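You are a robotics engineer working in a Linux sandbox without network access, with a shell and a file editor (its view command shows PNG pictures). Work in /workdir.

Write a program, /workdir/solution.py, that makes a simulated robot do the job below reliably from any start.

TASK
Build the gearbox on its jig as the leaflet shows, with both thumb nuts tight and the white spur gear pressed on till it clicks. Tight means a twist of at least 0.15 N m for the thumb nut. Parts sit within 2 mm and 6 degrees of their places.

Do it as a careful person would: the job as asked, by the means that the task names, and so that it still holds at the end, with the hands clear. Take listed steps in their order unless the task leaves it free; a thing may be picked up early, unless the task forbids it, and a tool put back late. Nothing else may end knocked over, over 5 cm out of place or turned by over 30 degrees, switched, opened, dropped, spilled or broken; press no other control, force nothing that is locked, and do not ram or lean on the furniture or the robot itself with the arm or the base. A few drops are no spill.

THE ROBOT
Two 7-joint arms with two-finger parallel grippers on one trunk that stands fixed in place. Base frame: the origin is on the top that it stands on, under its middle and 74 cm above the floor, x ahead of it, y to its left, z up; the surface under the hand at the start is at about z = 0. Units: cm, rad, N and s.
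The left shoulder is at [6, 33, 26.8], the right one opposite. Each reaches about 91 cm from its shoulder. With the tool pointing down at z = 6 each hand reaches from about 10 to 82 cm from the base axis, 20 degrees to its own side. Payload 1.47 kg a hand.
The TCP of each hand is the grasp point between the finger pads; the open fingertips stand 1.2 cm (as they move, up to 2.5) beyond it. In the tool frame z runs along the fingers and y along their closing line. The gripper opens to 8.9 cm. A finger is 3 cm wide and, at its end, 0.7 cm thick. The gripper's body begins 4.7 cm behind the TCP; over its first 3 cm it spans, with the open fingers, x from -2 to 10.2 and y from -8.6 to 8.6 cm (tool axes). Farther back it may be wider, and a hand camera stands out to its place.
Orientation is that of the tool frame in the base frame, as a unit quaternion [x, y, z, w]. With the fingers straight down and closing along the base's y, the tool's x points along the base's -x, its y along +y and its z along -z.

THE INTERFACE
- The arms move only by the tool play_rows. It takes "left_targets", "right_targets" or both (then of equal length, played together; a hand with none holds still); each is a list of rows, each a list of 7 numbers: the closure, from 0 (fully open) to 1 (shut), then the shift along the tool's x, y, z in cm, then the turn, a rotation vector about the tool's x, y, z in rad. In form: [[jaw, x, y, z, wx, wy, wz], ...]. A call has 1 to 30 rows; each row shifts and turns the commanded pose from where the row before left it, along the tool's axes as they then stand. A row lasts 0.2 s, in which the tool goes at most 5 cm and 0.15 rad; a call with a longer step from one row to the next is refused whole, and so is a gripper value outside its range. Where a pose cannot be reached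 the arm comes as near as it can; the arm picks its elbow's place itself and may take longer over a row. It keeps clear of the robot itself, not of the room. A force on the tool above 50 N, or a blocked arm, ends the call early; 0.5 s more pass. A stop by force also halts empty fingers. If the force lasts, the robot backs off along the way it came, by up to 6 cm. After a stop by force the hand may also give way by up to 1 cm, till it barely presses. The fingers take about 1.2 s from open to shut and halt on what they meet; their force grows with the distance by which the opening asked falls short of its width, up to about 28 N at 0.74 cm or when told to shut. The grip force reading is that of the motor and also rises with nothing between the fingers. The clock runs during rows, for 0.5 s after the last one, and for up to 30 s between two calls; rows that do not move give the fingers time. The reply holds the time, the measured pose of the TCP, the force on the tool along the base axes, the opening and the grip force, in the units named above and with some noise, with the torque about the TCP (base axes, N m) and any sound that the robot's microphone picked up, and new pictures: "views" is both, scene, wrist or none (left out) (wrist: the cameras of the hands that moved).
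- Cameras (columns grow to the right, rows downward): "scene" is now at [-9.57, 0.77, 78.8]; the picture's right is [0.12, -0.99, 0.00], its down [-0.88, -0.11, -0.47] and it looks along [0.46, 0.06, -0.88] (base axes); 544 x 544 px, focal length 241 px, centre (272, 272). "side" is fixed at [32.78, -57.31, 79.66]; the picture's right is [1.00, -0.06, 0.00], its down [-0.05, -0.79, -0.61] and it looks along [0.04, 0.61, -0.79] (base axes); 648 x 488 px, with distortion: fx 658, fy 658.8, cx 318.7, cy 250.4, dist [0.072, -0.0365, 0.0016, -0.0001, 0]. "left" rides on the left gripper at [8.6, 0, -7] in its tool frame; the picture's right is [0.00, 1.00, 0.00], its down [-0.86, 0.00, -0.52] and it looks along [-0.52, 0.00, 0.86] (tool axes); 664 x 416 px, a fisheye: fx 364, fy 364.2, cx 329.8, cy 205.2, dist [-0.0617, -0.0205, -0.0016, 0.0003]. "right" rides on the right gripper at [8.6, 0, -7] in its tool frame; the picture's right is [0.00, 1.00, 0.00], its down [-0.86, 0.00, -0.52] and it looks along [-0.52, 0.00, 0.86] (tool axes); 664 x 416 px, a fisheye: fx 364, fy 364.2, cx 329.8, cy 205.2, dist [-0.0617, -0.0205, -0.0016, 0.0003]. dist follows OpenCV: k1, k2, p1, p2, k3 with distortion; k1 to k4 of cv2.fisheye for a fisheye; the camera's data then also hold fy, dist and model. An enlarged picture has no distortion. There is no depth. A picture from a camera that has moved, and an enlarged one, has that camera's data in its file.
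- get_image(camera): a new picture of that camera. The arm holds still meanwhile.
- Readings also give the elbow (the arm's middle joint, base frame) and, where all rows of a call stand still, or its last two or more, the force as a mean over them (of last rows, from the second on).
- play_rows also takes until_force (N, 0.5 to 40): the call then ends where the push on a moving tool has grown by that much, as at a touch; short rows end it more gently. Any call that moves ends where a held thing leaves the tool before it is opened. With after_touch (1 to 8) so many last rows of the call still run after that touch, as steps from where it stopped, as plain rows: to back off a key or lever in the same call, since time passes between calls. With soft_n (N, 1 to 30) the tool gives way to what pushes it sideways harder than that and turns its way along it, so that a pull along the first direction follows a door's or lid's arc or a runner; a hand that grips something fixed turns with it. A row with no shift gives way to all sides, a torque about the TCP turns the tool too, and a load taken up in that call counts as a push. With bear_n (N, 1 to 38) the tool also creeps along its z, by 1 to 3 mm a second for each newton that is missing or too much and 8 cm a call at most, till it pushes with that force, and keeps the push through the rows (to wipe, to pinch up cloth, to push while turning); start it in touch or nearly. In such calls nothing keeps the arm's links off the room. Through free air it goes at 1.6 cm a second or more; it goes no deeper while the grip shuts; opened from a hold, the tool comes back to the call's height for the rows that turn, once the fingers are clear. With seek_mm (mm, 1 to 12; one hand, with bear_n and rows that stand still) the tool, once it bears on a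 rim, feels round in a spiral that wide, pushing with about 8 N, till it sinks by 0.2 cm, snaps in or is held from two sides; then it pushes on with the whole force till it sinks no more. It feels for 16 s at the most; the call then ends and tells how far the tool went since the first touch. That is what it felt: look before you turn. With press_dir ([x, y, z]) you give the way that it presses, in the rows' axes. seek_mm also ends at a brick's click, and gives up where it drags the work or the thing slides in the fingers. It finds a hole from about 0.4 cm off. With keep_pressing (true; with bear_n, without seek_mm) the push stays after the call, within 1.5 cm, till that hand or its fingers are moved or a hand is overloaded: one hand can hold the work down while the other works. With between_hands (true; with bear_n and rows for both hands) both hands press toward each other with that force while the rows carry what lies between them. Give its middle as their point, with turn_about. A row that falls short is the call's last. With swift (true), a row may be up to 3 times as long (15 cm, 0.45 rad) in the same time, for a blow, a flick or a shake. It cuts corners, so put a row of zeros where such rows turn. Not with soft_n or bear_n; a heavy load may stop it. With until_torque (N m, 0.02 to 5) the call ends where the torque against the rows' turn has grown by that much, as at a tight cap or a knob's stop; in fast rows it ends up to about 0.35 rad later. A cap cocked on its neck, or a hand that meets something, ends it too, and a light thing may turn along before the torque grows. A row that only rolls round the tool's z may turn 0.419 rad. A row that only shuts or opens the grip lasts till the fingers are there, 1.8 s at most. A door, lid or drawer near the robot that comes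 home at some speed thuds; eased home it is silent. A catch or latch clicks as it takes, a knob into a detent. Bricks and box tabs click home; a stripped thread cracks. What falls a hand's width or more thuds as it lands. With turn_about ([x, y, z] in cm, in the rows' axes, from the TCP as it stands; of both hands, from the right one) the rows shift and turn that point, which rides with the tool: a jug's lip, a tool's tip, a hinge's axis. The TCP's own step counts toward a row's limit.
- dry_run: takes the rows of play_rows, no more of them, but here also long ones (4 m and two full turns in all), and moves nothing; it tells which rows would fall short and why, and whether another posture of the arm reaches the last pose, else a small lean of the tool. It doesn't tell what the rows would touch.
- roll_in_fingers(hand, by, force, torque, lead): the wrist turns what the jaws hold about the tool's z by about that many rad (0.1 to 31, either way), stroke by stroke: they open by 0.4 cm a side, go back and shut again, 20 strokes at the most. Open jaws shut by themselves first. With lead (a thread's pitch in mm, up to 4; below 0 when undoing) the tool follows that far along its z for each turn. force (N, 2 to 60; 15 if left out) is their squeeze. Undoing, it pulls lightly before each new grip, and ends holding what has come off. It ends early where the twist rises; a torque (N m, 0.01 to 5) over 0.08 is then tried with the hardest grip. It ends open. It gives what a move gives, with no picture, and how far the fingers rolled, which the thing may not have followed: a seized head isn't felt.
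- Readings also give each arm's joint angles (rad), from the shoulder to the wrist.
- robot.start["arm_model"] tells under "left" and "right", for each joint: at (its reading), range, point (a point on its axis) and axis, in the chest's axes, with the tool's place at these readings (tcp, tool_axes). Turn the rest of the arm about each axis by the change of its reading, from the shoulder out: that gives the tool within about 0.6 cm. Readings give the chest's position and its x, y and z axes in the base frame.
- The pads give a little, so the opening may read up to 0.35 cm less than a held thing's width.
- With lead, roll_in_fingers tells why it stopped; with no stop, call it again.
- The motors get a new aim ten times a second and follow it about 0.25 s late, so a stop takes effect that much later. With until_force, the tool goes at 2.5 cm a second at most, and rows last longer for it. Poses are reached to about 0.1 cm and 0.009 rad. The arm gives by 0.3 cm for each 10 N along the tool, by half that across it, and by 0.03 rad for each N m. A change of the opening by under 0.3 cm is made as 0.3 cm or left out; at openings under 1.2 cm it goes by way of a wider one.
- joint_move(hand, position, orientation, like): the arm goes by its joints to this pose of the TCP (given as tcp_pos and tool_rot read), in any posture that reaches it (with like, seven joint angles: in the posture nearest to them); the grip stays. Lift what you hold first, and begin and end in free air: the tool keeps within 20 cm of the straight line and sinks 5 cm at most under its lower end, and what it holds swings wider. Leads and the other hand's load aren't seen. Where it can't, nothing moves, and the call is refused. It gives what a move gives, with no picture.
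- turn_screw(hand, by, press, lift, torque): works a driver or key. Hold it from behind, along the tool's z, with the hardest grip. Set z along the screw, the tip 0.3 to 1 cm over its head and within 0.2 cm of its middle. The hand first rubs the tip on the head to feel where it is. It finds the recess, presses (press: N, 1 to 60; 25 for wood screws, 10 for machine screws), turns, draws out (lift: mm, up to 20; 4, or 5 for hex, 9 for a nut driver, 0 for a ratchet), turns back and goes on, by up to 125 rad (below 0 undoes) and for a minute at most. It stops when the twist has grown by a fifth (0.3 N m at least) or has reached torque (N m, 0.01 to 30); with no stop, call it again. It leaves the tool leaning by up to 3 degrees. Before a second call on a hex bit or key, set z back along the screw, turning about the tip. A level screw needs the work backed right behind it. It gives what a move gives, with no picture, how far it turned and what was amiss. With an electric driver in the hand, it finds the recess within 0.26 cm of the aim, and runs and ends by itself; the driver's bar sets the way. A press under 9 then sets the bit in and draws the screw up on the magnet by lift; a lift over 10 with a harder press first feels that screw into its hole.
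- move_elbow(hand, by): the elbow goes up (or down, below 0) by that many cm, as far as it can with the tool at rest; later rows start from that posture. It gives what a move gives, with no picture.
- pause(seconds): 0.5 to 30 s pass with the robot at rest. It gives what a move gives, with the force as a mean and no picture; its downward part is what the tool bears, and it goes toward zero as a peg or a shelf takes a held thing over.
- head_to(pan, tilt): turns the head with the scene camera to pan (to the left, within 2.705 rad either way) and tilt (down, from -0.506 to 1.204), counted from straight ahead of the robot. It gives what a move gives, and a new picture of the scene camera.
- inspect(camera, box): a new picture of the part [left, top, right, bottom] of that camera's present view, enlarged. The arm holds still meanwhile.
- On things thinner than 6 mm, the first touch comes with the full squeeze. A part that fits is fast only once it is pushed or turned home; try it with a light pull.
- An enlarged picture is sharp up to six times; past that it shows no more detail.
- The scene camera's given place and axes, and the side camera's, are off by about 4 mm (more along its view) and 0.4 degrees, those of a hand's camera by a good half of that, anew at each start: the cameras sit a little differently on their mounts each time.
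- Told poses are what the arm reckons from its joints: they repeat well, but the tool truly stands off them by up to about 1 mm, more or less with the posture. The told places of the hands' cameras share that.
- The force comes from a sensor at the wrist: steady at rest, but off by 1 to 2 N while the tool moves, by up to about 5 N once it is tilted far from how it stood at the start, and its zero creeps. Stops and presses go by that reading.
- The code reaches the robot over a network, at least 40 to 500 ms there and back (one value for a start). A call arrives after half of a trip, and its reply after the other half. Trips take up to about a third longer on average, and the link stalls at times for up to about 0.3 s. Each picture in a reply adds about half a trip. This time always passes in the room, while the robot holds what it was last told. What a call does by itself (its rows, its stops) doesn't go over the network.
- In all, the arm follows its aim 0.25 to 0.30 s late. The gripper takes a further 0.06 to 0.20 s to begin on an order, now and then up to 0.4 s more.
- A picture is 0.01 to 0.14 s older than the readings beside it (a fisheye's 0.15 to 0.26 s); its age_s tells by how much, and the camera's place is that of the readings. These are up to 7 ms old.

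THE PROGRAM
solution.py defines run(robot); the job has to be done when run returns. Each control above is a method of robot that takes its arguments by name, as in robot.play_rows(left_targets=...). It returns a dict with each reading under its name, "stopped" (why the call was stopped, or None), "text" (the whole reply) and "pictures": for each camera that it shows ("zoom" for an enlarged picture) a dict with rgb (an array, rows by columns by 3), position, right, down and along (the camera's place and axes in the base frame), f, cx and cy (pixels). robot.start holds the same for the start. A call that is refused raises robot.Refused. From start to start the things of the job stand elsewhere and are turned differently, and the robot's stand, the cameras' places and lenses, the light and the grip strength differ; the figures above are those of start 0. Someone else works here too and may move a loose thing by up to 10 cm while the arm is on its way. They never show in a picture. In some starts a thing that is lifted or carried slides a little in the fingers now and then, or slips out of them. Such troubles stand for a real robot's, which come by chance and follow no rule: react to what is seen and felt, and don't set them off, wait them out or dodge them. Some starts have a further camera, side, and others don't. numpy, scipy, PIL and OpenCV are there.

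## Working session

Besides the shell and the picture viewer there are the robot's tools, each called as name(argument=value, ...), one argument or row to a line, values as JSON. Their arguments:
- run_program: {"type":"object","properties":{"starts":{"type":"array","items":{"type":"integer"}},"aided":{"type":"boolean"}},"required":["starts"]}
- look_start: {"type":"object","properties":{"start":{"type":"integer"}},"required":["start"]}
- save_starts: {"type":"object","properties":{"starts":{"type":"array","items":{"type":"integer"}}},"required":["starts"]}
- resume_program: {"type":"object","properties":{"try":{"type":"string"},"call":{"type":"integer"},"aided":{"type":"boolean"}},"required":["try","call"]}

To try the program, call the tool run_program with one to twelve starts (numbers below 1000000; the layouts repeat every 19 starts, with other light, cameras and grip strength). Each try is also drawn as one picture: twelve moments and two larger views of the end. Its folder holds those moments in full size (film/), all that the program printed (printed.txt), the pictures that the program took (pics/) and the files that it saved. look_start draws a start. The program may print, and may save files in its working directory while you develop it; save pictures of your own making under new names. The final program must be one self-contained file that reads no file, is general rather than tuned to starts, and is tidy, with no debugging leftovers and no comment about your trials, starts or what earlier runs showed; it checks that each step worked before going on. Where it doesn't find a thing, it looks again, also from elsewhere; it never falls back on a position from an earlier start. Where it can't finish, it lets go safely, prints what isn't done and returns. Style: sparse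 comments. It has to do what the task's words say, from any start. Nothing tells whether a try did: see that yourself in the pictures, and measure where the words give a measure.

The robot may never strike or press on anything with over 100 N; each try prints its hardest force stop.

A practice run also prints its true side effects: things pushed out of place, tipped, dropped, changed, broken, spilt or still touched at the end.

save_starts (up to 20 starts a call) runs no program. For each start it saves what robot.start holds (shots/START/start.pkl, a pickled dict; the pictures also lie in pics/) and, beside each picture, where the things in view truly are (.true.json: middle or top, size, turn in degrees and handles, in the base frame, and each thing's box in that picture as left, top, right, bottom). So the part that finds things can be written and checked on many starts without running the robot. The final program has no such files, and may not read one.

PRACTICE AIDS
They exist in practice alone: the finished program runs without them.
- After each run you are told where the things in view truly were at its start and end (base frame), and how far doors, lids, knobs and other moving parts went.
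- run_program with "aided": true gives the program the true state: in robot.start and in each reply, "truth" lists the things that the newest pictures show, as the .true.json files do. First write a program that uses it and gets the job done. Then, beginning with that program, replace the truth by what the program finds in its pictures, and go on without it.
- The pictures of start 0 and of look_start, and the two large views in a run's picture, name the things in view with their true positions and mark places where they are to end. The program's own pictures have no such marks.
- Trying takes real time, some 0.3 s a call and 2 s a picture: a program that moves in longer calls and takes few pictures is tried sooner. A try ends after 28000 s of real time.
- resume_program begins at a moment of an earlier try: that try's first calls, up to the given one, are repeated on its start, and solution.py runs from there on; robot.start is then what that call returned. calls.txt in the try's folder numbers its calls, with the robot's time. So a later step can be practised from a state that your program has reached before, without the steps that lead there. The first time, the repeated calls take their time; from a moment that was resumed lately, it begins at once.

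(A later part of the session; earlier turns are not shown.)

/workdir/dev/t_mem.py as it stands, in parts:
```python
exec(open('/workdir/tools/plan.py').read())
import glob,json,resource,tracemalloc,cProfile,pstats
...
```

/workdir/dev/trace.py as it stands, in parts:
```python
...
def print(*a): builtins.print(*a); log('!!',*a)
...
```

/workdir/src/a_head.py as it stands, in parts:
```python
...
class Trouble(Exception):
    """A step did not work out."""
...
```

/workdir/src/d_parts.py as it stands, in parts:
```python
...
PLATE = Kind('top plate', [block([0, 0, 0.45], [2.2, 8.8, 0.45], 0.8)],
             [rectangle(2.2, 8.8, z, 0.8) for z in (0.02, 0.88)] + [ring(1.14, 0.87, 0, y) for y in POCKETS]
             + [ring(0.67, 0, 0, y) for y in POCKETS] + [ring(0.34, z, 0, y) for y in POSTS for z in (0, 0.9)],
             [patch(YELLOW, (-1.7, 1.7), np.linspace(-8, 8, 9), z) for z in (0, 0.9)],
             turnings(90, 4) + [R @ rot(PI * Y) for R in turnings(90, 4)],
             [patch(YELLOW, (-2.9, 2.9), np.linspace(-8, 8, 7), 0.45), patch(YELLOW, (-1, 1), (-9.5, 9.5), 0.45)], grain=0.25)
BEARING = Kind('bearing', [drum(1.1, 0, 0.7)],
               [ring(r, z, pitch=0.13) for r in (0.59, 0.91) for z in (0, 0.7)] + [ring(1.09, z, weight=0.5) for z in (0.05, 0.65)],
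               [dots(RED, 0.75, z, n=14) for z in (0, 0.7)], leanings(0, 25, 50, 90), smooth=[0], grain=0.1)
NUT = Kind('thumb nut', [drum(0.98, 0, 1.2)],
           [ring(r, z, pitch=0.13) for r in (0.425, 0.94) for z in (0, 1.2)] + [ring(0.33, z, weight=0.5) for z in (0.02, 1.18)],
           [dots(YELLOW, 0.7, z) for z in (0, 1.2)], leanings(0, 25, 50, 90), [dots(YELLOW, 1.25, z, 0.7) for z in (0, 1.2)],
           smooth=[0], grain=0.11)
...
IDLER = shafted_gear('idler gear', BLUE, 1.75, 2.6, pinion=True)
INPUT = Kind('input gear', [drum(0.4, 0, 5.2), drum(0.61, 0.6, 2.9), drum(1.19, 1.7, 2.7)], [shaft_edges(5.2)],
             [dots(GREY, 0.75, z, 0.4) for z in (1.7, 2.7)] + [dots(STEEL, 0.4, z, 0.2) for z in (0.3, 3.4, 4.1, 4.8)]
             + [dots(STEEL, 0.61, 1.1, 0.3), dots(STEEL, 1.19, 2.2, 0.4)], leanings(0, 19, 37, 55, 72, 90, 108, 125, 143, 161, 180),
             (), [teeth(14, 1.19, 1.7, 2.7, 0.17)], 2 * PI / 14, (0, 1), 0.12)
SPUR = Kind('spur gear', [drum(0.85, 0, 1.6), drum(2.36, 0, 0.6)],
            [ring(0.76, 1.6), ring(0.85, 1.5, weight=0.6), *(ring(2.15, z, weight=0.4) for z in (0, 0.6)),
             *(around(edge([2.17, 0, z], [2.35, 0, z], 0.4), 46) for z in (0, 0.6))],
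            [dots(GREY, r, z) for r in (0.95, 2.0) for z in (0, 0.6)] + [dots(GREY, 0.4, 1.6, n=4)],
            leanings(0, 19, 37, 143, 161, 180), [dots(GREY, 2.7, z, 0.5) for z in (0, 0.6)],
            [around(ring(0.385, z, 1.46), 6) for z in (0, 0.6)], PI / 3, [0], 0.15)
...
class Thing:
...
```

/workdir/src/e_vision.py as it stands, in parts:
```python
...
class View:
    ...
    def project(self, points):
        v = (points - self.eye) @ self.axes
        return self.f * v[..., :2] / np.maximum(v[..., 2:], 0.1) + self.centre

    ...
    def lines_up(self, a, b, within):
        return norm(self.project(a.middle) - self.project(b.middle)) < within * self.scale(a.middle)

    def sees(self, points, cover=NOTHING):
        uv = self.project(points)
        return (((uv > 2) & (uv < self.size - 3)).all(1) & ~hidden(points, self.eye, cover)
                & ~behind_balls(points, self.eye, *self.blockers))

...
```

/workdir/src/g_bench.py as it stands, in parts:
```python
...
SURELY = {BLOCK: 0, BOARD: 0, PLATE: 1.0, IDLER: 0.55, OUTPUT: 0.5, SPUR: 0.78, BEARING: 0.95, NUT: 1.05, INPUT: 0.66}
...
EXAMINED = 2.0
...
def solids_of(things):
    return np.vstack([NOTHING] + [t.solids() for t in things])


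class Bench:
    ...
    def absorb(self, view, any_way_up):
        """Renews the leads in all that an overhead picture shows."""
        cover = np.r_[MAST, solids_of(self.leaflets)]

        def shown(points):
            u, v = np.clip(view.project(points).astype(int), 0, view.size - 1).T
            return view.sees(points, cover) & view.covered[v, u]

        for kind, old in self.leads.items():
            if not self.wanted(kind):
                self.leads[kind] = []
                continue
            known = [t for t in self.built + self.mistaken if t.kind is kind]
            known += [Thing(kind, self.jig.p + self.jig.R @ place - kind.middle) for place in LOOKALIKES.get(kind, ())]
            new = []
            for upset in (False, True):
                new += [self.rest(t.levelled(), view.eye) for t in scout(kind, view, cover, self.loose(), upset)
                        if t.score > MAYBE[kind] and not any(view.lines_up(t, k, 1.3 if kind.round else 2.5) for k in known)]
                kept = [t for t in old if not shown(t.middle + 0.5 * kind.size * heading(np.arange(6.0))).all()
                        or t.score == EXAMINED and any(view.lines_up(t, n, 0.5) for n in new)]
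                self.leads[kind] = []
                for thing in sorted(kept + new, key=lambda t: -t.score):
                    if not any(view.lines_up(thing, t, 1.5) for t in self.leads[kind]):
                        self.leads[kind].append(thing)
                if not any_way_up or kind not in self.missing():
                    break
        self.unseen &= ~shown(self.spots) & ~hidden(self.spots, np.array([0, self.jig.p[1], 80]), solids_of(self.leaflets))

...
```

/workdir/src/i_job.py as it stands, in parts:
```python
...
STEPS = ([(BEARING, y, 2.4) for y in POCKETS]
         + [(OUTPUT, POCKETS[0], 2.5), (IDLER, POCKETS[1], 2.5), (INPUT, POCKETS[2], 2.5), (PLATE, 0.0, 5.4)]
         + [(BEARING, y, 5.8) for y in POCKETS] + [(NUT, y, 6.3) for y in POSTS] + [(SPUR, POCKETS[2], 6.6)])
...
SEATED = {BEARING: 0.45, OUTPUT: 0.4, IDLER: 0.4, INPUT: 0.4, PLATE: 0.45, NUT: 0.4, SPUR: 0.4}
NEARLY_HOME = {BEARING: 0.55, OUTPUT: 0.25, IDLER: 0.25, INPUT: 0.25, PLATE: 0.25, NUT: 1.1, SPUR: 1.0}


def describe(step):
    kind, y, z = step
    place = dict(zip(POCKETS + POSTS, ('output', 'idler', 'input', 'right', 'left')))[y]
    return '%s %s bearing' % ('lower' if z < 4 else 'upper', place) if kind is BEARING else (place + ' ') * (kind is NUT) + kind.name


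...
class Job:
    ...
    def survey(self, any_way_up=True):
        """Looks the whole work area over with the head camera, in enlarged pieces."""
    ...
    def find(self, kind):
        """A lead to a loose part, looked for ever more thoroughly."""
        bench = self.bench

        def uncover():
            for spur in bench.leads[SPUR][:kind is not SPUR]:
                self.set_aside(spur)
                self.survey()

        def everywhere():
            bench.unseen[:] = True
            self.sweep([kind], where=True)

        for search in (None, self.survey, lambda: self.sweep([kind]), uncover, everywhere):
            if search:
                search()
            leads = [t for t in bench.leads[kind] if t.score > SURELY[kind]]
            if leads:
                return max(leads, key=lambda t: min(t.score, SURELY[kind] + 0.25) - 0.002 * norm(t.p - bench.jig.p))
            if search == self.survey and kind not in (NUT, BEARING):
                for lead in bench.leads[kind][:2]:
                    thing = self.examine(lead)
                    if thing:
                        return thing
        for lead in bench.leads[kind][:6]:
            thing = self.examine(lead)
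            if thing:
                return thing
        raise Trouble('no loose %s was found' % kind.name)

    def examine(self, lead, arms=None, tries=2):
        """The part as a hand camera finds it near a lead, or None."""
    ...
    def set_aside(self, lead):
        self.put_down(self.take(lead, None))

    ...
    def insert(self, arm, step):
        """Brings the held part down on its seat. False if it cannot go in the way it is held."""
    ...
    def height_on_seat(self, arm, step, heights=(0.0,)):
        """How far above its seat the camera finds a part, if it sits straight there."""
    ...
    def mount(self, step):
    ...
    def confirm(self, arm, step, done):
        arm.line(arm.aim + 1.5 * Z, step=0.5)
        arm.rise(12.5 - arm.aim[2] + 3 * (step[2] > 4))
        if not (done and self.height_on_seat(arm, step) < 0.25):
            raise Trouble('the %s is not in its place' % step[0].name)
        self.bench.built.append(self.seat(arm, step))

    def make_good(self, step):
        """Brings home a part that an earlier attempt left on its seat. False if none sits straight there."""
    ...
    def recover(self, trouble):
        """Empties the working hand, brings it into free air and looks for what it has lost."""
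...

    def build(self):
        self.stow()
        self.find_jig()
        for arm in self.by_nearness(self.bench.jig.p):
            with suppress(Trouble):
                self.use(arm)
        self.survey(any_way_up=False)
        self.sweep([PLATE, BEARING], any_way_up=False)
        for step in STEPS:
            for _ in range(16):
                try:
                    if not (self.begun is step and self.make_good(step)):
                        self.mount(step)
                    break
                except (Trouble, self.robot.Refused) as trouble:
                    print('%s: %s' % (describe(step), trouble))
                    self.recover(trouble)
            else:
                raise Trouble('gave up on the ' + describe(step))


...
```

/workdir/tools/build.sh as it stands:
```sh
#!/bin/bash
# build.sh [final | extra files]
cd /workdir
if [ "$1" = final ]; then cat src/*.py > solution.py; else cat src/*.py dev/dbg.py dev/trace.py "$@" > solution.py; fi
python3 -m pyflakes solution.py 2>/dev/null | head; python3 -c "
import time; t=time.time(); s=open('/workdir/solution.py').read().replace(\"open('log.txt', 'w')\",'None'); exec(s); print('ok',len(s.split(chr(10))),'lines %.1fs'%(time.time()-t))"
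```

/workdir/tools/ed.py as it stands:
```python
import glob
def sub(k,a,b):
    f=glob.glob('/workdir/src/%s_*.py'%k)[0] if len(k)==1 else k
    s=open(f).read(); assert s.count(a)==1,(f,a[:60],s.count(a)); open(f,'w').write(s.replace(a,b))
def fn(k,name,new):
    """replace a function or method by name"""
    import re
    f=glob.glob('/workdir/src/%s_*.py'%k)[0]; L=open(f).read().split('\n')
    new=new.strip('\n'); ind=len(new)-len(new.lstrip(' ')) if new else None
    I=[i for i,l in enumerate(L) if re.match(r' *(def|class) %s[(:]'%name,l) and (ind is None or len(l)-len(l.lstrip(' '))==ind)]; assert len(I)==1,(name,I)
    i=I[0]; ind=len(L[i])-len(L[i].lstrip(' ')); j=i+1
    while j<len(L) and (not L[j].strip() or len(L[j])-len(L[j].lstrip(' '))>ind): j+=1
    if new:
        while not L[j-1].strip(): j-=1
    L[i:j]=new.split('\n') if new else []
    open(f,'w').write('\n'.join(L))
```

```bash
cd /workdir; n=$(grep -n 'MOUNT left thumb nut' runs/031_start8/log.txt | head -1 | cut -d: -f1); (grep absorb runs/031_start8/log.txt | head -1; sed -n "${n},\$p" runs/031_start8/log.txt) | grep -v ' jm \|pic \|play_\|pause\|plan_grasp\|assembly\|check_hold' | sed 's/absorb:.*\(spur [^]]*]\).*\(thumb[^]]*]\).*/absorb \1 \2/' | cut -c1-130 | head -70; grep -h -B8 'thumb.*TRUE' runs/02[7-9]*/log.txt runs/031*/log.txt | grep -B8 'height_on_seat: 0.\(59\|27\)' | cut -c1-200 | grep -v pic
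```

```text
 absorb spur [34,-14,1.4:1.05 35,16,2.1:0.68] thumb[27,30,0.6:1.30]
> MOUNT left thumb nut
> survey
 absorb spur [2,-29,2.1:0.64 43,-38,2.4:0.61] thumb[]
 survey: err [-0.42  0.69  0.  ] (30.3s)
> glance [ 13.95 -36.77   0.6 ]
 absorb spur [2,-29,2.1:0.64 23,-49,1.9:0.61] thumb[]
> glance [ 7.95 -0.77  0.6 ]
 absorb spur [2,-29,2.1:0.64 -5,-8,1.6:0.63] thumb[12,-3,0.7:0.81]
> glance [ 19.95 -36.77   0.6 ]
 absorb spur [2,-29,2.1:0.64 10,-28,1.9:0.63] thumb[12,-3,0.7:0.81]
> glance [15.95 31.23  0.6 ]
 absorb spur [7,28,2.4:0.66 8,39,2.2:0.66] thumb[12,-3,0.7:0.81]
> take spur [ 7.45 28.26  2.44] t60 s0.66
 locate: spur [ 8.3  28.53  0.19] t44 s0.38 TRUE d[-25.7   42.13  -1.21] t16 (3.4s)
> glance [ 7.45 28.26  2.44]
 absorb spur [8,39,2.2:0.66 2,-29,2.1:0.64] thumb[12,-3,0.7:0.81]
!! left thumb nut: the spur gear is not where it was
> recover
> MOUNT left thumb nut
> survey
 absorb spur [-0,-33,2.2:0.69 8,39,2.2:0.66] thumb[]
 survey: err [-0.42  0.69  0.  ] (32.9s)
> glance [ 13.95 -36.77   0.6 ]
 absorb spur [-0,-33,2.2:0.69 8,39,2.2:0.66] thumb[]
> glance [ 7.95 -0.77  0.6 ]
 absorb spur [-0,-33,2.2:0.69 8,39,2.2:0.66] thumb[11,-4,0.7:1.30]
> take thumb[11.   -3.63  0.68] t5 s1.30
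 locate: thumb[11.02 -3.66  0.56] t1 s0.83 TRUE d[-0.08  0.04 -0.04] t0 (1.5s)
 sharpen: thumb[11.02 -3.67  0.58] t0 s0.86 TRUE d[-0.08  0.03 -0.02] t0 (0.6s)
> close [10.66 -3.76  2.93]
> insert thumb nut
 line_up: goal [29.11  3.65  9.27] (2.0s)
 insert: True (12.5s)
   [404] t1049 roll_ r [29.51  3.6   9.44] f [ 0.   0.4 -0.3] w 3.09 {'by': 25, 'force': 15, 'torque': 0.2, 'lead': 1.0} fingers r
   [405] t1109 roll_ r [29.52  3.56  9.09] f [0.  0.4 0. ] w 3.09 {'by': 25, 'force': 15, 'torque': 0.2, 'lead': 1.0} fingers roll
   [406] t1177 roll_ r [29.51  3.54  8.89] f [-0.1  0.7  0.1] w 3.09 {'by': 25, 'force': 15, 'torque': 0.2, 'lead': 1.0} fingers r
 tighten: True (214.2s)
> in_place thumb nut
 height_on_seat: -0.03 thumb[29.47  3.5   6.86] t3 s0.55 TRUE d[-0.03 -0.1  -0.04] t0 (2.1s)
 mount: DONE (343.9s)
> MOUNT spur gear
> survey
 absorb spur [-0,-33,2.2:0.69 8,39,2.2:0.66] thumb[]
 survey: err [-0.42  0.69  0.  ] (26.8s)
 locate: spur [  1.53 -34.11   1.19] t19 s0.22 TRUE d[-32.47 -20.51  -0.21] t16 (3.3s)
 locate: spur [ 8.92 37.5   0.57] t49 s0.35 TRUE d[-25.08  51.1   -0.83] t16 (3.5s)
> glance [ 13.95 -36.77   0.6 ]
 absorb spur [9,-38,2.4:0.64 23,-43,2.0:0.63] thumb[]
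> glance [ 7.95 -0.77  0.6 ]
 absorb spur [9,-38,2.4:0.64 -6,-8,1.4:0.63] thumb[]
> glance [ 19.95 -36.77   0.6 ]
 absorb spur [10,-28,1.9:0.67 34,-49,2.2:0.66] thumb[]
> glance [15.95 31.23  0.6 ]
 absorb spur [10,37,2.4:0.71 11,29,2.5:0.68] thumb[]
> glance [29.95 -4.77  0.6 ]
 absorb spur [34,-14,1.4:1.04 34,-4,3.0:0.76] thumb[]
> take spur [ 34.02 -13.6    1.36] t14 s1.04
 locate: spur [ 34.01 -13.48   1.41] t16 s0.69 TRUE d[0.01 0.12 0.01] t16 (2.0s)
 sharpen: spur [ 34.02 -13.45   1.38] t16 s0.67 TRUE d[ 0.02  0.15 -0.02] t16 (0.5s)
> close [ 34.72 -13.47   3.78]
> insert spur gear
 line_up: goal [29.59 -0.36  9.84] (1.8s)
 insert: True (28.0s)
 press_spur: True (14.3s)
> in_place spur gear
 height_on_seat: 0.01 spur [29.47 -0.35  7.41] t0 s0.70 TRUE d[-0.03  0.05  0.01] t0 (2.0s)
 mount: DONE (206.0s)
real 1653
!! left thumb nut: no loose thumb nut was found
> recover
   [585] t1424 play_ l [ 4.79  8.31 15.81] f [-0.4  0.3  0.3] w 2.68 
> make_good
   [586] t1426 jm l [25.76 39.08 16.14] [ 0.32 -1.14 -0.59  2.93 -0.54  1.31  0.46]
> in_place thumb nut
 assembly: d [ 0.07  0.04 -0.  ] yaw -0.0009 (0.2s)
 height_on_seat: 0.59 thumb[24.48 38.76  7.53] t1 s0.73 TRUE d[-0.02  0.16  0.03] t0 (2.2s)
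--
   [331] t844 roll_ r [19.43 -6.65  9.03] f [-0.2 -0.3  0.3] w 3.08 {'by': 25, 'force': 15, 'torque': 0.2, 'lead': 1.0} fingers rolled: 7.33 strokes: 7
   [332] t865 roll_ r [19.42 -6.61  9.  ] f [-0.5  0.   0.2] w 3.01 {'by': 25, 'force': 15, 'torque': 0.2, 'lead': 1.0} fingers rolled: 0.017 strokes: 2 stopped: the twist at the wrist rose to the tor
 tighten: True (292.4s)
   [333] t866 play_ r [19.41 -6.6  10.51] f [-0.6  0.   0.3] w 3.01 
   [334] t868 play_ r [19.4  -6.61 15.54] f [-0.2  0.1 -0.3] w 3.01 
> in_place thumb nut
 assembly: d [ 0.03 -0.09 -0.  ] yaw -0.0007 (0.6s)
 height_on_seat: 0.27 thumb[19.69 -6.63  7.14] t1 s0.57 TRUE d[ 0.19 -0.03  0.24] t0 (2.5s)
```

```bash
cd /workdir; cat > /tmp/e.py <<'E'
import sys; sys.path.insert(0,'/workdir/tools')
from ed import *
sub('g','''        def shown(points):
            u, v = np.clip(view.project(points).astype(int), 0, view.size - 1).T
            return view.sees(points, cover) & view.covered[v, u]
''','''        def shown(points):
            u, v = np.clip(view.project(points).astype(int), 0, view.size - 1).T
            return view.sees(points, np.r_[cover, solids_of(self.built)]) & view.covered[v, u]
''')
sub('g','''                        or t.score == EXAMINED and any(view.lines_up(t, n, 0.5) for n in new)]
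''','''                        or t.score == EXAMINED and any(view.lines_up(t, n, 0.5) for n in new)]
                kept += [Thing(kind, t.p, t.R, SURELY[kind]) for t in old if t.score > SURELY[kind] > 0]
''')
sub('i','''            for spur in bench.leads[SPUR][:kind is not SPUR]:
                self.set_aside(spur)
                self.survey()
''','''            if kind is not SPUR:
                with suppress(NotFound):
                    self.set_aside(self.find(SPUR))
                    self.survey()
''')
sub('i','''            if search == self.survey and kind not in (NUT, BEARING):
                for lead in bench.leads[kind][:2]:
                    thing = self.examine(lead)
                    if thing:
                        return thing
        for lead in bench.leads[kind][:6]:
            thing = self.examine(lead)
            if thing:
                return thing
        raise Trouble('no loose %s was found' % kind.name)
''','''            for lead in bench.leads[kind][:6 if search is everywhere else 2 if search else 0]:
                thing = self.examine(lead)
                if thing:
                    return thing
        raise NotFound('no loose %s was found' % kind.name)
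''')
sub('i','''def describe(step):''','''class NotFound(Trouble):
    """A part is nowhere to be seen."""


def describe(step):''')
sub('i','self.height_on_seat(arm, step) < 0.25','self.height_on_seat(arm, step) < 0.33')
sub('i','OUTPUT: 0.25, IDLER: 0.25, INPUT: 0.25, PLATE: 0.25, NUT: 1.1','OUTPUT: 0.25, IDLER: 0.25, INPUT: 0.25, PLATE: 0.3, NUT: 1.1')
E
python3 /tmp/e.py; grep -n "for step in STEPS" -A14 src/i_job.py | tail -16; tools/build.sh
```

```text
582:        for step in STEPS:
583-            for _ in range(16):
584-                try:
585-                    if not (self.begun is step and self.make_good(step)):
586-                        self.mount(step)
587-                    break
588-                except (Trouble, self.robot.Refused) as trouble:
589-                    print('%s: %s' % (describe(step), trouble))
590-                    self.recover(trouble)
591-            else:
592-                raise Trouble('gave up on the ' + describe(step))
593-
594-
595-def run(robot):
596-    job = Job(robot)
ok 2145 lines 0.8s
!! ok 2145 lines 0.8s
```

```bash
cd /workdir; cat > /tmp/e.py <<'E'
import sys; sys.path.insert(0,'/workdir/tools')
from ed import *
sub('i','''        raise NotFound('no loose''','''        bench.mistaken = []
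        raise NotFound('no loose''')
sub('i','''        for step in STEPS:
            for _ in range(16):
                try:
                    if not (self.begun is step and self.make_good(step)):
                        self.mount(step)
                    break
                except (Trouble, self.robot.Refused) as trouble:
                    print('%s: %s' % (describe(step), trouble))
                    self.recover(trouble)
            else:
                raise Trouble('gave up on the ' + describe(step))
''','''        for step in STEPS:
            self.persist(step)
''')
sub('i','''    def build(self):''','''    def persist(self, step):
        patience = 16
        while patience > 0:
            try:
                if not (self.begun is step and self.make_good(step)):
                    self.mount(step)
                return
            except (Trouble, self.robot.Refused) as trouble:
                print('%s: %s' % (describe(step), trouble))
                patience -= 6 if isinstance(trouble, NotFound) else 1
                self.recover(trouble)
        raise Trouble('gave up on the ' + describe(step))

    def build(self):''')
E
python3 /tmp/e.py; tools/build.sh
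```

```text
ok 2150 lines 0.5s
!! ok 2150 lines 0.5s
```

run_program(
  starts=[11,12,15,18],
  aided=true,
)

```text
start 11: the program ran to its end; ended at 1117 s after 371 calls; force stops 0; side effects: none; picture: runs/032_start11/film.png
truly, at the start (base frame, cm): gearbox bearing middle [23.4, 20.2, 1.7], turned -118.0 degrees; gearbox bearing middle [27.7, 17.9, 1.7], turned -118.0 degrees; gearbox bearing middle [31.9, 15.7, 1.7], turned -118.0 degrees; gearbox bearing middle [21.2, 16.0, 1.7], turned -118.0 degrees; gearbox bearing middle [25.4, 13.7, 1.7], turned -118.0 degrees; gearbox bearing middle [29.6, 11.4, 1.7], turned -118.0 degrees; output gear middle [40.3, -13.0, 2.1], turned -170.0 degrees; idler gear middle [21.9, -21.1, 2.1], turned -170.0 degrees; input gear middle [38.3, -38.4, 2.6], turned -2.0 degrees; top plate middle [32.7, -7.8, 0.5], turned -87.0 degrees; thumb nut middle [36.5, 4.9, 0.6], turned -102.0 degrees; thumb nut middle [41.1, 4.9, 0.6], turned 72.0 degrees; spur gear middle [37.9, -22.6, 0.8], turned 171.0 degrees; gearbox leaflet middle [54.8, -16.3, 13.3], turned -89.0 degrees; bearing board middle [26.5, 15.8, 0.8], turned -118.0 degrees; gear block middle [26.3, -29.0, 0.6], turned -90.0 degrees
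truly, at the end (base frame, cm): gearbox bearing middle [24.5, -5.4, 6.2], turned -121.0 degrees; gearbox bearing middle [24.5, -9.0, 6.2], turned -150.0 degrees; gearbox bearing middle [24.5, -12.6, 6.2], turned -121.0 degrees; gearbox bearing middle [24.5, -5.4, 2.8], turned -177.0 degrees; gearbox bearing middle [24.5, -9.0, 2.8], turned -146.0 degrees; gearbox bearing middle [24.5, -12.6, 2.8], turned -147.0 degrees; output gear middle [24.5, -12.6, 4.6], turned -148.0 degrees; idler gear middle [24.5, -9.0, 4.6], turned 157.0 degrees; input gear middle [24.5, -5.4, 5.1], turned 31.0 degrees; top plate middle [24.5, -9.0, 5.9], turned -90.0 degrees; thumb nut middle [24.5, -16.6, 6.9], turned -140.0 degrees; thumb nut middle [24.5, -1.4, 6.9], turned 77.0 degrees; spur gear middle [24.5, -5.4, 7.4], turned -164.0 degrees

start 12: the program ran to its end; ended at 1203 s after 392 calls; force stops 0; side effects: none; picture: runs/032_start12/film.png
truly, at the start (base frame, cm): gearbox bearing middle [20.0, 24.6, 1.7], turned -117.0 degrees; gearbox bearing middle [24.3, 22.4, 1.7], turned -117.0 degrees; gearbox bearing middle [28.6, 20.3, 1.7], turned -117.0 degrees; gearbox bearing middle [17.9, 20.3, 1.7], turned -117.0 degrees; gearbox bearing middle [22.2, 18.1, 1.7], turned -117.0 degrees; gearbox bearing middle [26.5, 16.0, 1.7], turned -117.0 degrees; output gear middle [31.6, -22.2, 2.1], turned -147.0 degrees; idler gear middle [48.0, -32.6, 1.8], turned -87.0 degrees; input gear middle [17.0, -0.1, 2.6], turned -109.0 degrees; top plate middle [39.6, -7.2, 0.5], turned 82.0 degrees; thumb nut middle [47.0, -6.6, 0.6], turned -146.0 degrees; thumb nut middle [42.9, 9.5, 0.6], turned 102.0 degrees; spur gear middle [35.6, -8.9, 1.4],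 turned -149.0 degrees; gearbox leaflet middle [59.8, -1.0, 13.3], turned -90.0 degrees; gear block middle [38.9, -26.9, 0.6], turned -98.0 degrees; sand board middle [29.0, -41.1, 1.7], turned 0.0 degrees
truly, at the end (base frame, cm): gearbox bearing middle [29.5, -0.4, 6.2], turned -143.0 degrees; gearbox bearing middle [29.5, -4.0, 6.2], turned -99.0 degrees; gearbox bearing middle [29.5, -0.4, 2.8], turned -179.0 degrees; gearbox bearing middle [29.5, -7.6, 6.2], turned -156.0 degrees; gearbox bearing middle [29.5, -4.0, 2.8], turned -146.0 degrees; gearbox bearing middle [29.5, -7.6, 2.8], turned -71.0 degrees; output gear middle [29.5, -7.6, 4.6], turned -176.0 degrees; idler gear middle [29.5, -4.0, 4.6], turned -116.0 degrees; input gear middle [29.5, -0.4, 5.1], turned -128.0 degrees; top plate middle [29.5, -3.9, 5.9], turned 90.0 degrees; thumb nut middle [29.5, -11.6, 6.9], turned -157.0 degrees; thumb nut middle [29.5, 3.6, 6.9], turned 92.0 degrees; spur gear middle [29.5, -0.4, 7.4], turned -152.0 degrees

start 15: the program ran to its end; ended at 1180 s after 357 calls; force stops 0; side effects: none; picture: runs/032_start15/film.png
truly, at the start (base frame, cm): gearbox bearing middle [34.0, 33.3, 1.7], turned -125.0 degrees; gearbox bearing middle [38.0, 30.5, 1.7], turned -125.0 degrees; gearbox bearing middle [41.9, 27.7, 1.7], turned -125.0 degrees; gearbox bearing middle [31.3, 29.3, 1.7], turned -125.0 degrees; gearbox bearing middle [35.2, 26.6, 1.7], turned -125.0 degrees; gearbox bearing middle [39.1, 23.8, 1.7], turned -125.0 degrees; output gear middle [8.6, -18.1, 2.1], turned 75.0 degrees; idler gear middle [21.7, 0.7, 2.1], turned -74.0 degrees; input gear middle [36.6, 12.4, 2.6], turned 36.0 degrees; top plate middle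 [39.5, 3.3, 0.5], turned -84.0 degrees; thumb nut middle [22.2, 10.4, 0.6], turned -6.0 degrees; thumb nut middle [46.5, 12.6, 0.6], turned 14.0 degrees; spur gear middle [45.6, -17.9, 1.5], turned -41.0 degrees; bearing board middle [36.6, 28.5, 0.8], turned -125.0 degrees; gear block middle [35.4, -16.4, 0.6], turned -60.0 degrees; gearbox leaflet middle [60.3, 9.2, 13.3], turned -93.0 degrees
truly, at the end (base frame, cm): gearbox bearing middle [29.6, 9.6, 6.2], turned -155.0 degrees; gearbox bearing middle [29.6, 6.0, 6.2], turned -156.0 degrees; gearbox bearing middle [29.5, 2.3, 6.2], turned -154.0 degrees; gearbox bearing middle [29.5, 9.6, 2.8], turned -145.0 degrees; gearbox bearing middle [29.5, 6.0, 2.8], turned -160.0 degrees; gearbox bearing middle [29.5, 2.4, 2.8], turned -157.0 degrees; output gear middle [29.5, 2.4, 4.6], turned 55.0 degrees; idler gear middle [29.6, 6.0, 4.6], turned -65.0 degrees; input gear middle [29.5, 9.6, 5.1], turned 31.0 degrees; top plate middle [29.6, 6.0, 5.9], turned -90.0 degrees; thumb nut middle [29.5, -1.6, 6.9], turned -35.0 degrees; thumb nut middle [29.5, 13.6, 6.9], turned 0.0 degrees; spur gear middle [29.5, 9.6, 7.4], turned -75.0 degrees

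start 18: the program ran to its end; ended at 1287 s after 444 calls; force stops 0; side effects: none; picture: runs/032_start18/film.png
truly, at the start (base frame, cm): gearbox bearing middle [30.2, 30.9, 1.7], turned -75.0 degrees; gearbox bearing middle [34.8, 32.2, 1.7], turned -75.0 degrees; gearbox bearing middle [39.5, 33.4, 1.7], turned -75.0 degrees; gearbox bearing middle [31.4, 26.3, 1.7], turned -75.0 degrees; gearbox bearing middle [36.0, 27.5, 1.7], turned -75.0 degrees; gearbox bearing middle [40.7, 28.7, 1.7], turned -75.0 degrees; output gear middle [34.5, 3.1, 2.1], turned -83.0 degrees; idler gear middle [12.6, 8.6, 2.1], turned -21.0 degrees; input gear middle [41.6, 20.8, 2.6], turned -2.0 degrees; top plate middle [45.1, 5.8, 0.5], turned -100.0 degrees; thumb nut middle [16.7, 28.5, 0.6], turned -145.0 degrees; thumb nut middle [45.1, -22.9, 0.6], turned -141.0 degrees; spur gear middle [35.3, -10.6, 2.0], turned 140.0 degrees; gearbox leaflet middle [61.5, 7.7, 13.3], turned -88.0 degrees; bearing board middle [35.4, 29.8, 0.8], turned -75.0 degrees; gear block middle [32.5, -14.0, 0.6], turned -63.0 degrees
truly, at the end (base frame, cm): gearbox bearing middle [29.5, 6.0, 2.8], turned -103.0 degrees; gearbox bearing middle [29.5, 9.6, 6.2], turned -114.0 degrees; gearbox bearing middle [29.6, 6.0, 6.2], turned -45.0 degrees; gearbox bearing middle [29.5, 2.4, 2.8], turned -144.0 degrees; gearbox bearing middle [29.5, 9.6, 2.8], turned -148.0 degrees; gearbox bearing middle [29.6, 2.4, 6.2], turned -105.0 degrees; output gear middle [29.6, 2.4, 4.6], turned -77.0 degrees; idler gear middle [29.5, 6.0, 4.6], turned -48.0 degrees; input gear middle [29.5, 9.6, 5.1], turned 13.0 degrees; top plate middle [29.6, 6.0, 5.9], turned -90.0 degrees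; thumb nut middle [29.5, 13.6, 6.9], turned -138.0 degrees; thumb nut middle [29.5, -1.6, 6.9], turned -136.0 degrees; spur gear middle [29.5, 9.6, 7.4], turned 138.0 degrees
upper input bearing: the bearing slipped out
```

View /workdir/runs/032_start12/film.png

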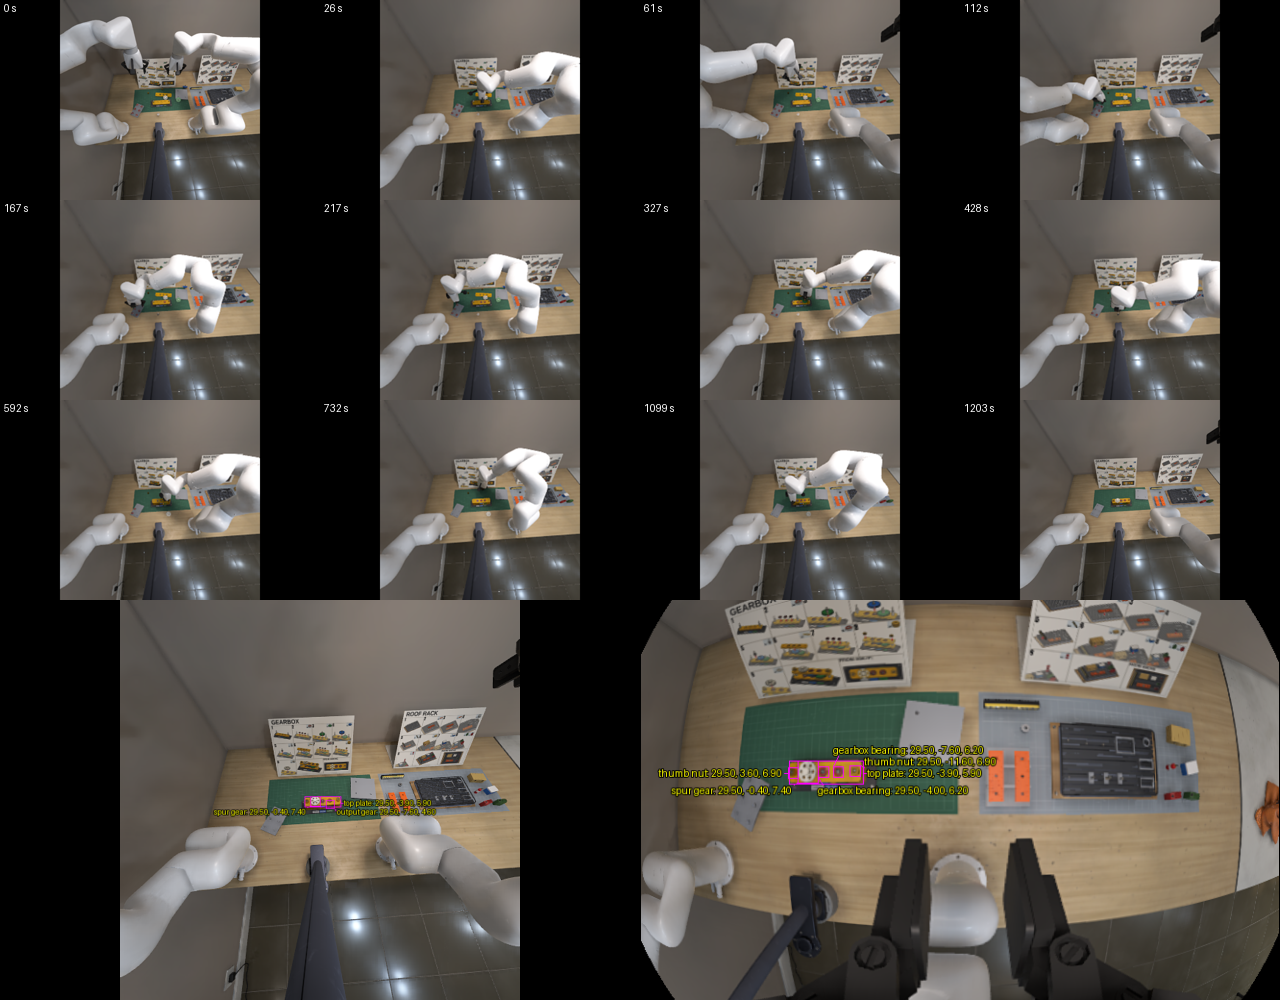

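```bash
cd /workdir; grep -h 'roll_' runs/032_start12/log.txt | cut -c1-60,115-330; grep -h 'heard' runs/032_start*/log.txt | cut -c1-200 | head; cat runs/032_start12/printed.txt | head
```

```text
   [330] t821 roll_ r [ 29.52 -11.63   9.29] f [-0.4  0.  -0d': 1.0} fingers rolled: 21.118 strokes: 7
   [331] t881 roll_ r [ 29.5  -11.65   8.96] f [-0.8 -0.2 -0d': 1.0} fingers rolled: 15.708 strokes: 6
   [332] t923 roll_ r [ 29.54 -11.63   8.86] f [-0.8 -0.2 -0d': 1.0} fingers rolled: 3.194 strokes: 5 stopped: the twist at the wrist rose to the torque asked for
   [359] t1039 roll_ r [29.54  3.54  9.28] f [-0.6 -0.2 -0.2: 1.0} fingers rolled: 17.279 strokes: 7
   [360] t1099 roll_ r [29.56  3.57  8.89] f [-0.8 -0.2 -0.1: 1.0} fingers rolled: 15.708 strokes: 6
   [361] t1134 roll_ r [29.5   3.55  8.83] f [-0.8 -0.1 -0.3: 1.0} fingers rolled: 4.852 strokes: 4 stopped: the twist at the wrist rose to the torque asked for
   [364] t1105 play_ r [24.54 -5.18  9.79] f [-1.  -2.8 18.7] w 1.67 {'bear_n': 20, 'soft_n': 2} heard: snap
   [383] t1190 play_ r [29.58 -0.27  9.79] f [-1.7 -2.3 19.7] w 1.68 {'bear_n': 20, 'soft_n': 2} heard: snap
   [348] t1166 play_ r [29.61  9.49  9.93] f [-0.8 -1.9 20.5] w 1.68 {'bear_n': 20, 'soft_n': 2} heard: snap
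   [437] t1277 play_ l [29.66  9.68  9.79] f [-0.7  0.8 18.6] w 1.66 {'bear_n': 20, 'soft_n': 2} heard: snap
```

run_program(
  starts=[33,35,22,20],
  aided=true,
)

```text
start 33: the program ran to its end; ended at 1241 s after 402 calls; force stops 0; side effects: none; picture: runs/033_start33/film.png
truly, at the start (base frame, cm): gearbox bearing middle [14.4, 20.1, 1.7], turned -98.0 degrees; gearbox bearing middle [19.1, 19.4, 1.7], turned -98.0 degrees; gearbox bearing middle [23.9, 18.7, 1.7], turned -98.0 degrees; gearbox bearing middle [13.7, 15.4, 1.7], turned -98.0 degrees; gearbox bearing middle [18.4, 14.7, 1.7], turned -98.0 degrees; gearbox bearing middle [23.2, 14.0, 1.7], turned -98.0 degrees; output gear middle [34.6, -2.6, 2.1], turned 175.0 degrees; idler gear middle [21.8, 3.3, 2.1], turned 75.0 degrees; input gear middle [9.2, -10.8, 2.6], turned -98.0 degrees; top plate middle [40.5, -4.0, 0.5], turned -87.0 degrees; thumb nut middle [33.2, 28.1, 0.6], turned -78.0 degrees; thumb nut middle [45.1, 8.8, 0.6], turned 59.0 degrees; spur gear middle [19.1, -33.0, 0.8], turned -113.0 degrees; gear block middle [31.3, -24.0, 0.6], turned -90.0 degrees; gearbox leaflet middle [60.0, -10.9, 13.3], turned -93.0 degrees; bearing board middle [18.8, 17.0, 0.8], turned -98.0 degrees
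truly, at the end (base frame, cm): gearbox bearing middle [29.5, -0.4, 6.2], turned -84.0 degrees; gearbox bearing middle [29.5, -4.0, 6.2], turned -99.0 degrees; gearbox bearing middle [29.5, -0.4, 2.8], turned -53.0 degrees; gearbox bearing middle [29.5, -7.6, 6.2], turned -128.0 degrees; gearbox bearing middle [29.5, -4.0, 2.8], turned -129.0 degrees; gearbox bearing middle [29.5, -7.6, 2.8], turned -97.0 degrees; output gear middle [29.5, -7.6, 4.6], turned 173.0 degrees; idler gear middle [29.5, -4.0, 4.6], turned 72.0 degrees; input gear middle [29.5, -0.3, 5.1], turned -127.0 degrees; top plate middle [29.5, -4.0, 5.9], turned -91.0 degrees; thumb nut middle [29.5, 3.6, 6.9], turned -119.0 degrees; thumb nut middle [29.5, -11.6, 6.9], turned 22.0 degrees; spur gear middle [29.5, -0.3, 7.4], turned -92.0 degrees
spur gear: the spur gear had to be set down

start 35: the program ran to its end; ended at 1352 s after 405 calls; force stops 0; side effects: none; picture: runs/033_start35/film.png
truly, at the start (base frame, cm): gearbox bearing middle [4.3, 13.8, 1.7], turned -54.0 degrees; gearbox bearing middle [8.1, 16.6, 1.7], turned -54.0 degrees; gearbox bearing middle [12.0, 19.4, 1.7], turned -54.0 degrees; gearbox bearing middle [7.1, 9.9, 1.7], turned -54.0 degrees; gearbox bearing middle [11.0, 12.7, 1.7], turned -54.0 degrees; gearbox bearing middle [14.8, 15.5, 1.7], turned -54.0 degrees; output gear middle [6.3, -21.1, 2.1], turned 101.0 degrees; idler gear middle [29.7, -18.9, 2.1], turned -98.0 degrees; input gear middle [7.5, 4.1, 2.6], turned 70.0 degrees; top plate middle [31.4, 2.7, 0.5], turned -90.0 degrees; thumb nut middle [32.5, 24.7, 0.6], turned 35.0 degrees; thumb nut middle [35.7, -9.0, 0.6], turned -3.0 degrees; spur gear middle [29.9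, -27.9, 0.8], turned 144.0 degrees; gearbox leaflet middle [50.1, -1.6, 13.3], turned -88.0 degrees; light bar middle [35.5, -40.0, 1.1], turned 0.0 degrees; clamp nut middle [30.0, -43.0, 0.6], turned -90.0 degrees
truly, at the end (base frame, cm): gearbox bearing middle [19.5, 1.0, 6.2], turned -38.0 degrees; gearbox bearing middle [19.5, -2.6, 6.2], turned -83.0 degrees; gearbox bearing middle [19.5, 4.6, 6.2], turned -8.0 degrees; gearbox bearing middle [19.5, 4.6, 2.8], turned -67.0 degrees; gearbox bearing middle [19.5, -2.6, 2.8], turned -39.0 degrees; gearbox bearing middle [19.5, 1.0, 2.8], turned -74.0 degrees; output gear middle [19.5, -2.6, 4.6], turned 67.0 degrees; idler gear middle [19.5, 1.0, 4.6], turned -107.0 degrees; input gear middle [19.5, 4.6, 5.1], turned 53.0 degrees; top plate middle [19.5, 1.0, 5.9], turned -90.0 degrees; thumb nut middle [19.5, 8.6, 6.9], turned 21.0 degrees; thumb nut middle [19.5, -6.6, 6.9], turned -17.0 degrees; spur gear middle [19.5, 4.6, 7.4], turned 151.0 degrees
upper input bearing: the bearing had to be set down

start 22: the program ran to its end; ended at 64 s after 18 calls; force stops 0; side effects: none; picture: runs/033_start22/film.png
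truly, at the start (base frame, cm): gearbox bearing middle [14.7, 22.4, 1.7], turned -72.0 degrees; gearbox bearing middle [19.3, 23.9, 1.7], turned -72.0 degrees; gearbox bearing middle [23.8, 25.3, 1.7], turned -72.0 degrees; gearbox bearing middle [16.2, 17.9, 1.7], turned -72.0 degrees; gearbox bearing middle [20.7, 19.3, 1.7], turned -72.0 degrees; gearbox bearing middle [25.3, 20.8, 1.7], turned -72.0 degrees; output gear middle [13.6, -5.3, 2.1], turned -23.0 degrees; idler gear middle [24.6, -3.3, 2.1], turned -161.0 degrees; input gear middle [16.1, 4.5, 3.4], turned 6.0 degrees; top plate middle [33.3, -0.1, 0.5], turned -103.0 degrees; thumb nut middle [30.9, 30.0, 0.6], turned 0.0 degrees; thumb nut middle [32.6, 12.4, 0.6], turned -8.0 degrees; spur gear middle [12.0, -16.5, 2.0], turned 85.0 degrees; gearbox leaflet middle [51.7, -0.3, 13.3], turned -87.0 degrees; bearing board middle [20.0, 21.6, 0.8], turned -72.0 degrees; gear block middle [15.8, -19.2, 0.6], turned -106.0 degrees
truly, at the end (base frame, cm): gearbox bearing middle [14.7, 22.4, 1.7], turned -72.0 degrees; gearbox bearing middle [19.3, 23.9, 1.7], turned -72.0 degrees; gearbox bearing middle [23.8, 25.3, 1.7], turned -72.0 degrees; gearbox bearing middle [16.2, 17.9, 1.7], turned -72.0 degrees; gearbox bearing middle [20.7, 19.3, 1.7], turned -72.0 degrees; gearbox bearing middle [25.3, 20.8, 1.7], turned -72.0 degrees; output gear middle [13.6, -5.3, 2.1], turned -23.0 degrees; idler gear middle [24.6, -3.3, 2.1], turned -161.0 degrees; input gear middle [16.1, 4.5, 3.4], turned 6.0 degrees; top plate middle [33.3, -0.1, 0.5], turned -103.0 degrees; thumb nut middle [30.9, 30.0, 0.6], turned 0.0 degrees; thumb nut middle [32.6, 12.4, 0.6], turned -8.0 degrees; spur gear middle [12.0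, -16.5, 2.0], turned 85.0 degrees
Stopped: no free way for the left arm. Not done: lower output bearing, lower idler bearing, lower input bearing, output gear, idler gear, input gear, top plate, upper output bearing, upper idler bearing, upper input bearing, right thumb nut, left thumb nut, spur gear.

start 20: the program ran to its end; ended at 1425 s after 420 calls; force stops 0; side effects: none; picture: runs/033_start20/film.png
truly, at the start (base frame, cm): gearbox bearing middle [22.3, 58.3, 1.7], turned -98.0 degrees; gearbox bearing middle [27.0, 57.7, 1.7], turned -98.0 degrees; gearbox bearing middle [31.8, 57.0, 1.7], turned -98.0 degrees; gearbox bearing middle [21.6, 53.5, 1.7], turned -98.0 degrees; gearbox bearing middle [26.4, 52.9, 1.7], turned -98.0 degrees; gearbox bearing middle [31.1, 52.3, 1.7], turned -98.0 degrees; output gear middle [34.9, 36.3, 2.1], turned -29.0 degrees; idler gear middle [12.0, 18.0, 1.8], turned 57.0 degrees; input gear middle [49.2, 11.4, 2.6], turned -5.0 degrees; top plate middle [7.6, 55.7, 0.5], turned -67.0 degrees; thumb nut middle [15.1, 30.6, 0.6], turned 32.0 degrees; thumb nut middle [37.7, 12.0, 0.6], turned -33.0 degrees; spur gear middle [32.8, 25.1, 0.8], turned -43.0 degrees; sand board middle [24.0, -6.1, 1.7], turned 0.0 degrees; bearing board middle [26.7, 55.3, 0.8], turned -98.0 degrees; gear block middle [17.0, 7.2, 0.6], turned -127.0 degrees
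truly, at the end (base frame, cm): gearbox bearing middle [24.5, 34.6, 6.2], turned -69.0 degrees; gearbox bearing middle [24.5, 34.6, 2.8], turned -83.0 degrees; gearbox bearing middle [24.5, 27.4, 6.2], turned -68.0 degrees; gearbox bearing middle [24.5, 31.0, 6.2], turned -67.0 degrees; gearbox bearing middle [24.5, 27.4, 2.8], turned -158.0 degrees; gearbox bearing middle [24.5, 31.0, 2.8], turned -68.0 degrees; output gear middle [24.5, 27.4, 4.6], turned -33.0 degrees; idler gear middle [24.5, 31.0, 4.6], turned 29.0 degrees; input gear middle [24.5, 34.6, 5.1], turned 33.0 degrees; top plate middle [24.6, 31.0, 5.9], turned -90.0 degrees; thumb nut middle [24.5, 38.6, 6.9], turned -54.0 degrees; thumb nut middle [24.5, 23.4, 6.9], turned -31.0 degrees; spur gear middle [24.5, 34.6, 7.4], turned -14.0 degrees
left thumb nut: the thumb nut could not be grasped where it lay
left thumb nut: the thumb nut could not be grasped where it lay
left thumb nut: no room for the hand
```

```bash
cd /workdir; cut -c1-230 runs/033_start22/log.txt; grep -B12 -A12 'no room for' runs/033_start20/log.txt | grep -v pic | cut -c1-150
```

```text
!! Stopped: no free way for the left arm. Not done: lower output bearing, lower idler bearing, lower input bearing, output gear, idler gear, input gear, top plate, upper output bearing, upper idler bearing, upper input bearing, ri
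> recover
   [1] t31 jm l [50.95 33.78 35.01] [ 1.25  0.99 -2.05  1.72  0.89  1.87  2.42]
   [2] t33 jm l [41.3  14.8  33.99] [ 1.55  0.87 -1.91  1.63  0.83  2.2   2.46]
   [3] t34 jm l [41.4  15.66 34.82] [ 1.59  0.68 -1.73  1.53  0.56  2.1   2.03]
   [4] t36 jm l [42.83 15.65 37.28] [ 1.65  0.52 -1.58  1.46  0.3   2.    1.58]
   [5] t38 jm l [38.82 22.36 57.79] [ 1.67  0.25 -1.82  0.93  0.34  2.29  1.65]
   [6] t39 jm l [27.96 11.16 54.39] [ 1.4   0.04 -1.07  1.16  0.63  2.46  1.63] OFF [ 1.45  0.04 -1.13  1.16  0.64  2.46  1.63]
   [7] t41 jm l [ 9.19 11.51 59.72] [ 1.2  -0.16 -0.42  1.39  0.94  2.63  1.59]
   [8] t43 jm l [27.33  4.56 58.01] [ 1.17  0.11 -0.73  0.91  0.68  2.37  1.33]
   [9] t46 jm l [14.24 -5.57 74.62] [ 1.62 -0.01 -0.29  0.61  0.06  1.85  1.02] OFF [ 0.87 -0.01  0.42  0.61  0.09  1.85  1.02]
   [10] t50 jm l [30.26  8.17 69.25] [ 0.72 -0.2   0.06  0.93  0.    1.92  0.45]
   [11] t52 jm l [34.42 23.13 62.34] [-0.12 -0.38  0.39  1.23 -0.09  2.   -0.1 ]
   [12] t53 jm l [23.18 28.   76.03] [-0.28 -0.65  0.18  1.06  0.08  1.91 -0.31]
   [13] t55 jm l [ 4.61 25.57 84.61] [-0.48 -0.92 -0.01  0.87  0.25  1.84 -0.53]
   [14] t56 jm l [17.68 33.   74.13] [ 0.01 -0.48  0.    0.71 -0.01  2.32  0.01]
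   [15] t58 jm l [17.47 32.98 71.11] [ 0.01 -0.69  0.    1.08 -0.    2.16  0.01]
   [16] t59 jm l [17.68 33.   66.13] [ 0.01 -0.9   0.    1.45 -0.    2.    0.01]
   [17] t62 jm r [ 35.04 -24.18  54.77] [ 0.4  -0.57 -0.07  1.69 -0.01  1.73 -1.24]
   [18] t64 jm r [ 17.66 -33.02  66.13] [-0.   -0.9   0.    1.45  0.    2.   -0.  ]
real 95
   [367] t1162 play_ r [24.88 37.35 11.54] f [-0.6 -2.6 -0.3] w 1.95 {'until_force': 5}
 check_hold: in tool [-0.62  0.01  3.07] axis [-0.21  0.01 -0.98] s0.80 TRUE d[ 0.02 -0.06 -0.04] t0 (2.2s)
 assembly: d [ 0.03 -0.03 -0.  ] yaw -0.0005 (0.1s)
 line_up: goal [24.91 37.37  9.19] (2.2s)
   [369] t1165 play_ r [24.92 37.29 10.93] f [-0.4 -2.9 -1.2] w 1.95 {'until_force': 5}
   [370] t1168 play_ r [24.86 37.38  9.81] f [-0.2 -1.9 -0.3] w 1.95 {'until_force': 3.5} stopped in row 13 (right hand): force's line, as far along a
   [371] t1169 pause r [24.85 37.38  9.81] f [ 0.1 -2.  -0.3] w 1.95 {'seconds': 0.6}
 insert: True (14.6s)
   [372] t1171 play_ r [24.85 37.38  9.81] f [-0.1 -2.3 -0.4] w 2.94 
   [373] t1172 play_ r [24.85 37.38  9.81] f [-0.1 -2.3 -0.4] w 2.94 
   [374] t1173 play_ r [24.88 37.41 10.84] f [-0.7 -2.4 -0.7] w 2.94 
!! left thumb nut: no room for the hand
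> recover
   [375] t1174 play_ r [24.87 37.42 10.85] f [-0.7 -2.4 -0.7] w 2.94 
> make_good
   [376] t1176 jm r [35.02 31.75 23.42] [1.1  0.69 0.04 1.11 0.09 1.1  2.22]
   [377] t1178 jm r [42.57 22.73 35.  ] [0.93 0.46 0.04 1.17 0.08 1.23 1.9 ]
   [378] t1179 jm r [46.67 11.54 45.21] [0.8  0.24 0.01 1.21 0.07 1.36 1.58]
   [379] t1181 jm r [46.92 -0.54 53.72] [ 0.68  0.01 -0.04  1.26  0.06  1.49  1.27] OFF [0.63 0.01 0.02 1.25 0.06 1.49 1.27]
   [380] t1182 jm r [ 43.53 -12.34  60.09] [ 0.51 -0.23 -0.03  1.32  0.04  1.61  0.95]
   [381] t1184 jm r [ 36.83 -22.22  64.39] [ 0.33 -0.45 -0.01  1.36  0.04  1.74  0.63]
   [382] t1186 jm r [ 27.88 -29.2   66.39] [ 0.15 -0.68 -0.    1.41  0.02  1.86  0.31]
   [383] t1187 jm r [ 17.68 -33.    66.13] [ 0.   -0.9   0.    1.45  0.    2.    0.  ]
   [384] t1190 jm l [25.83 38.95 16.12] [-0.15 -0.98 -0.15  2.96 -0.13  1.16  0.08]
```

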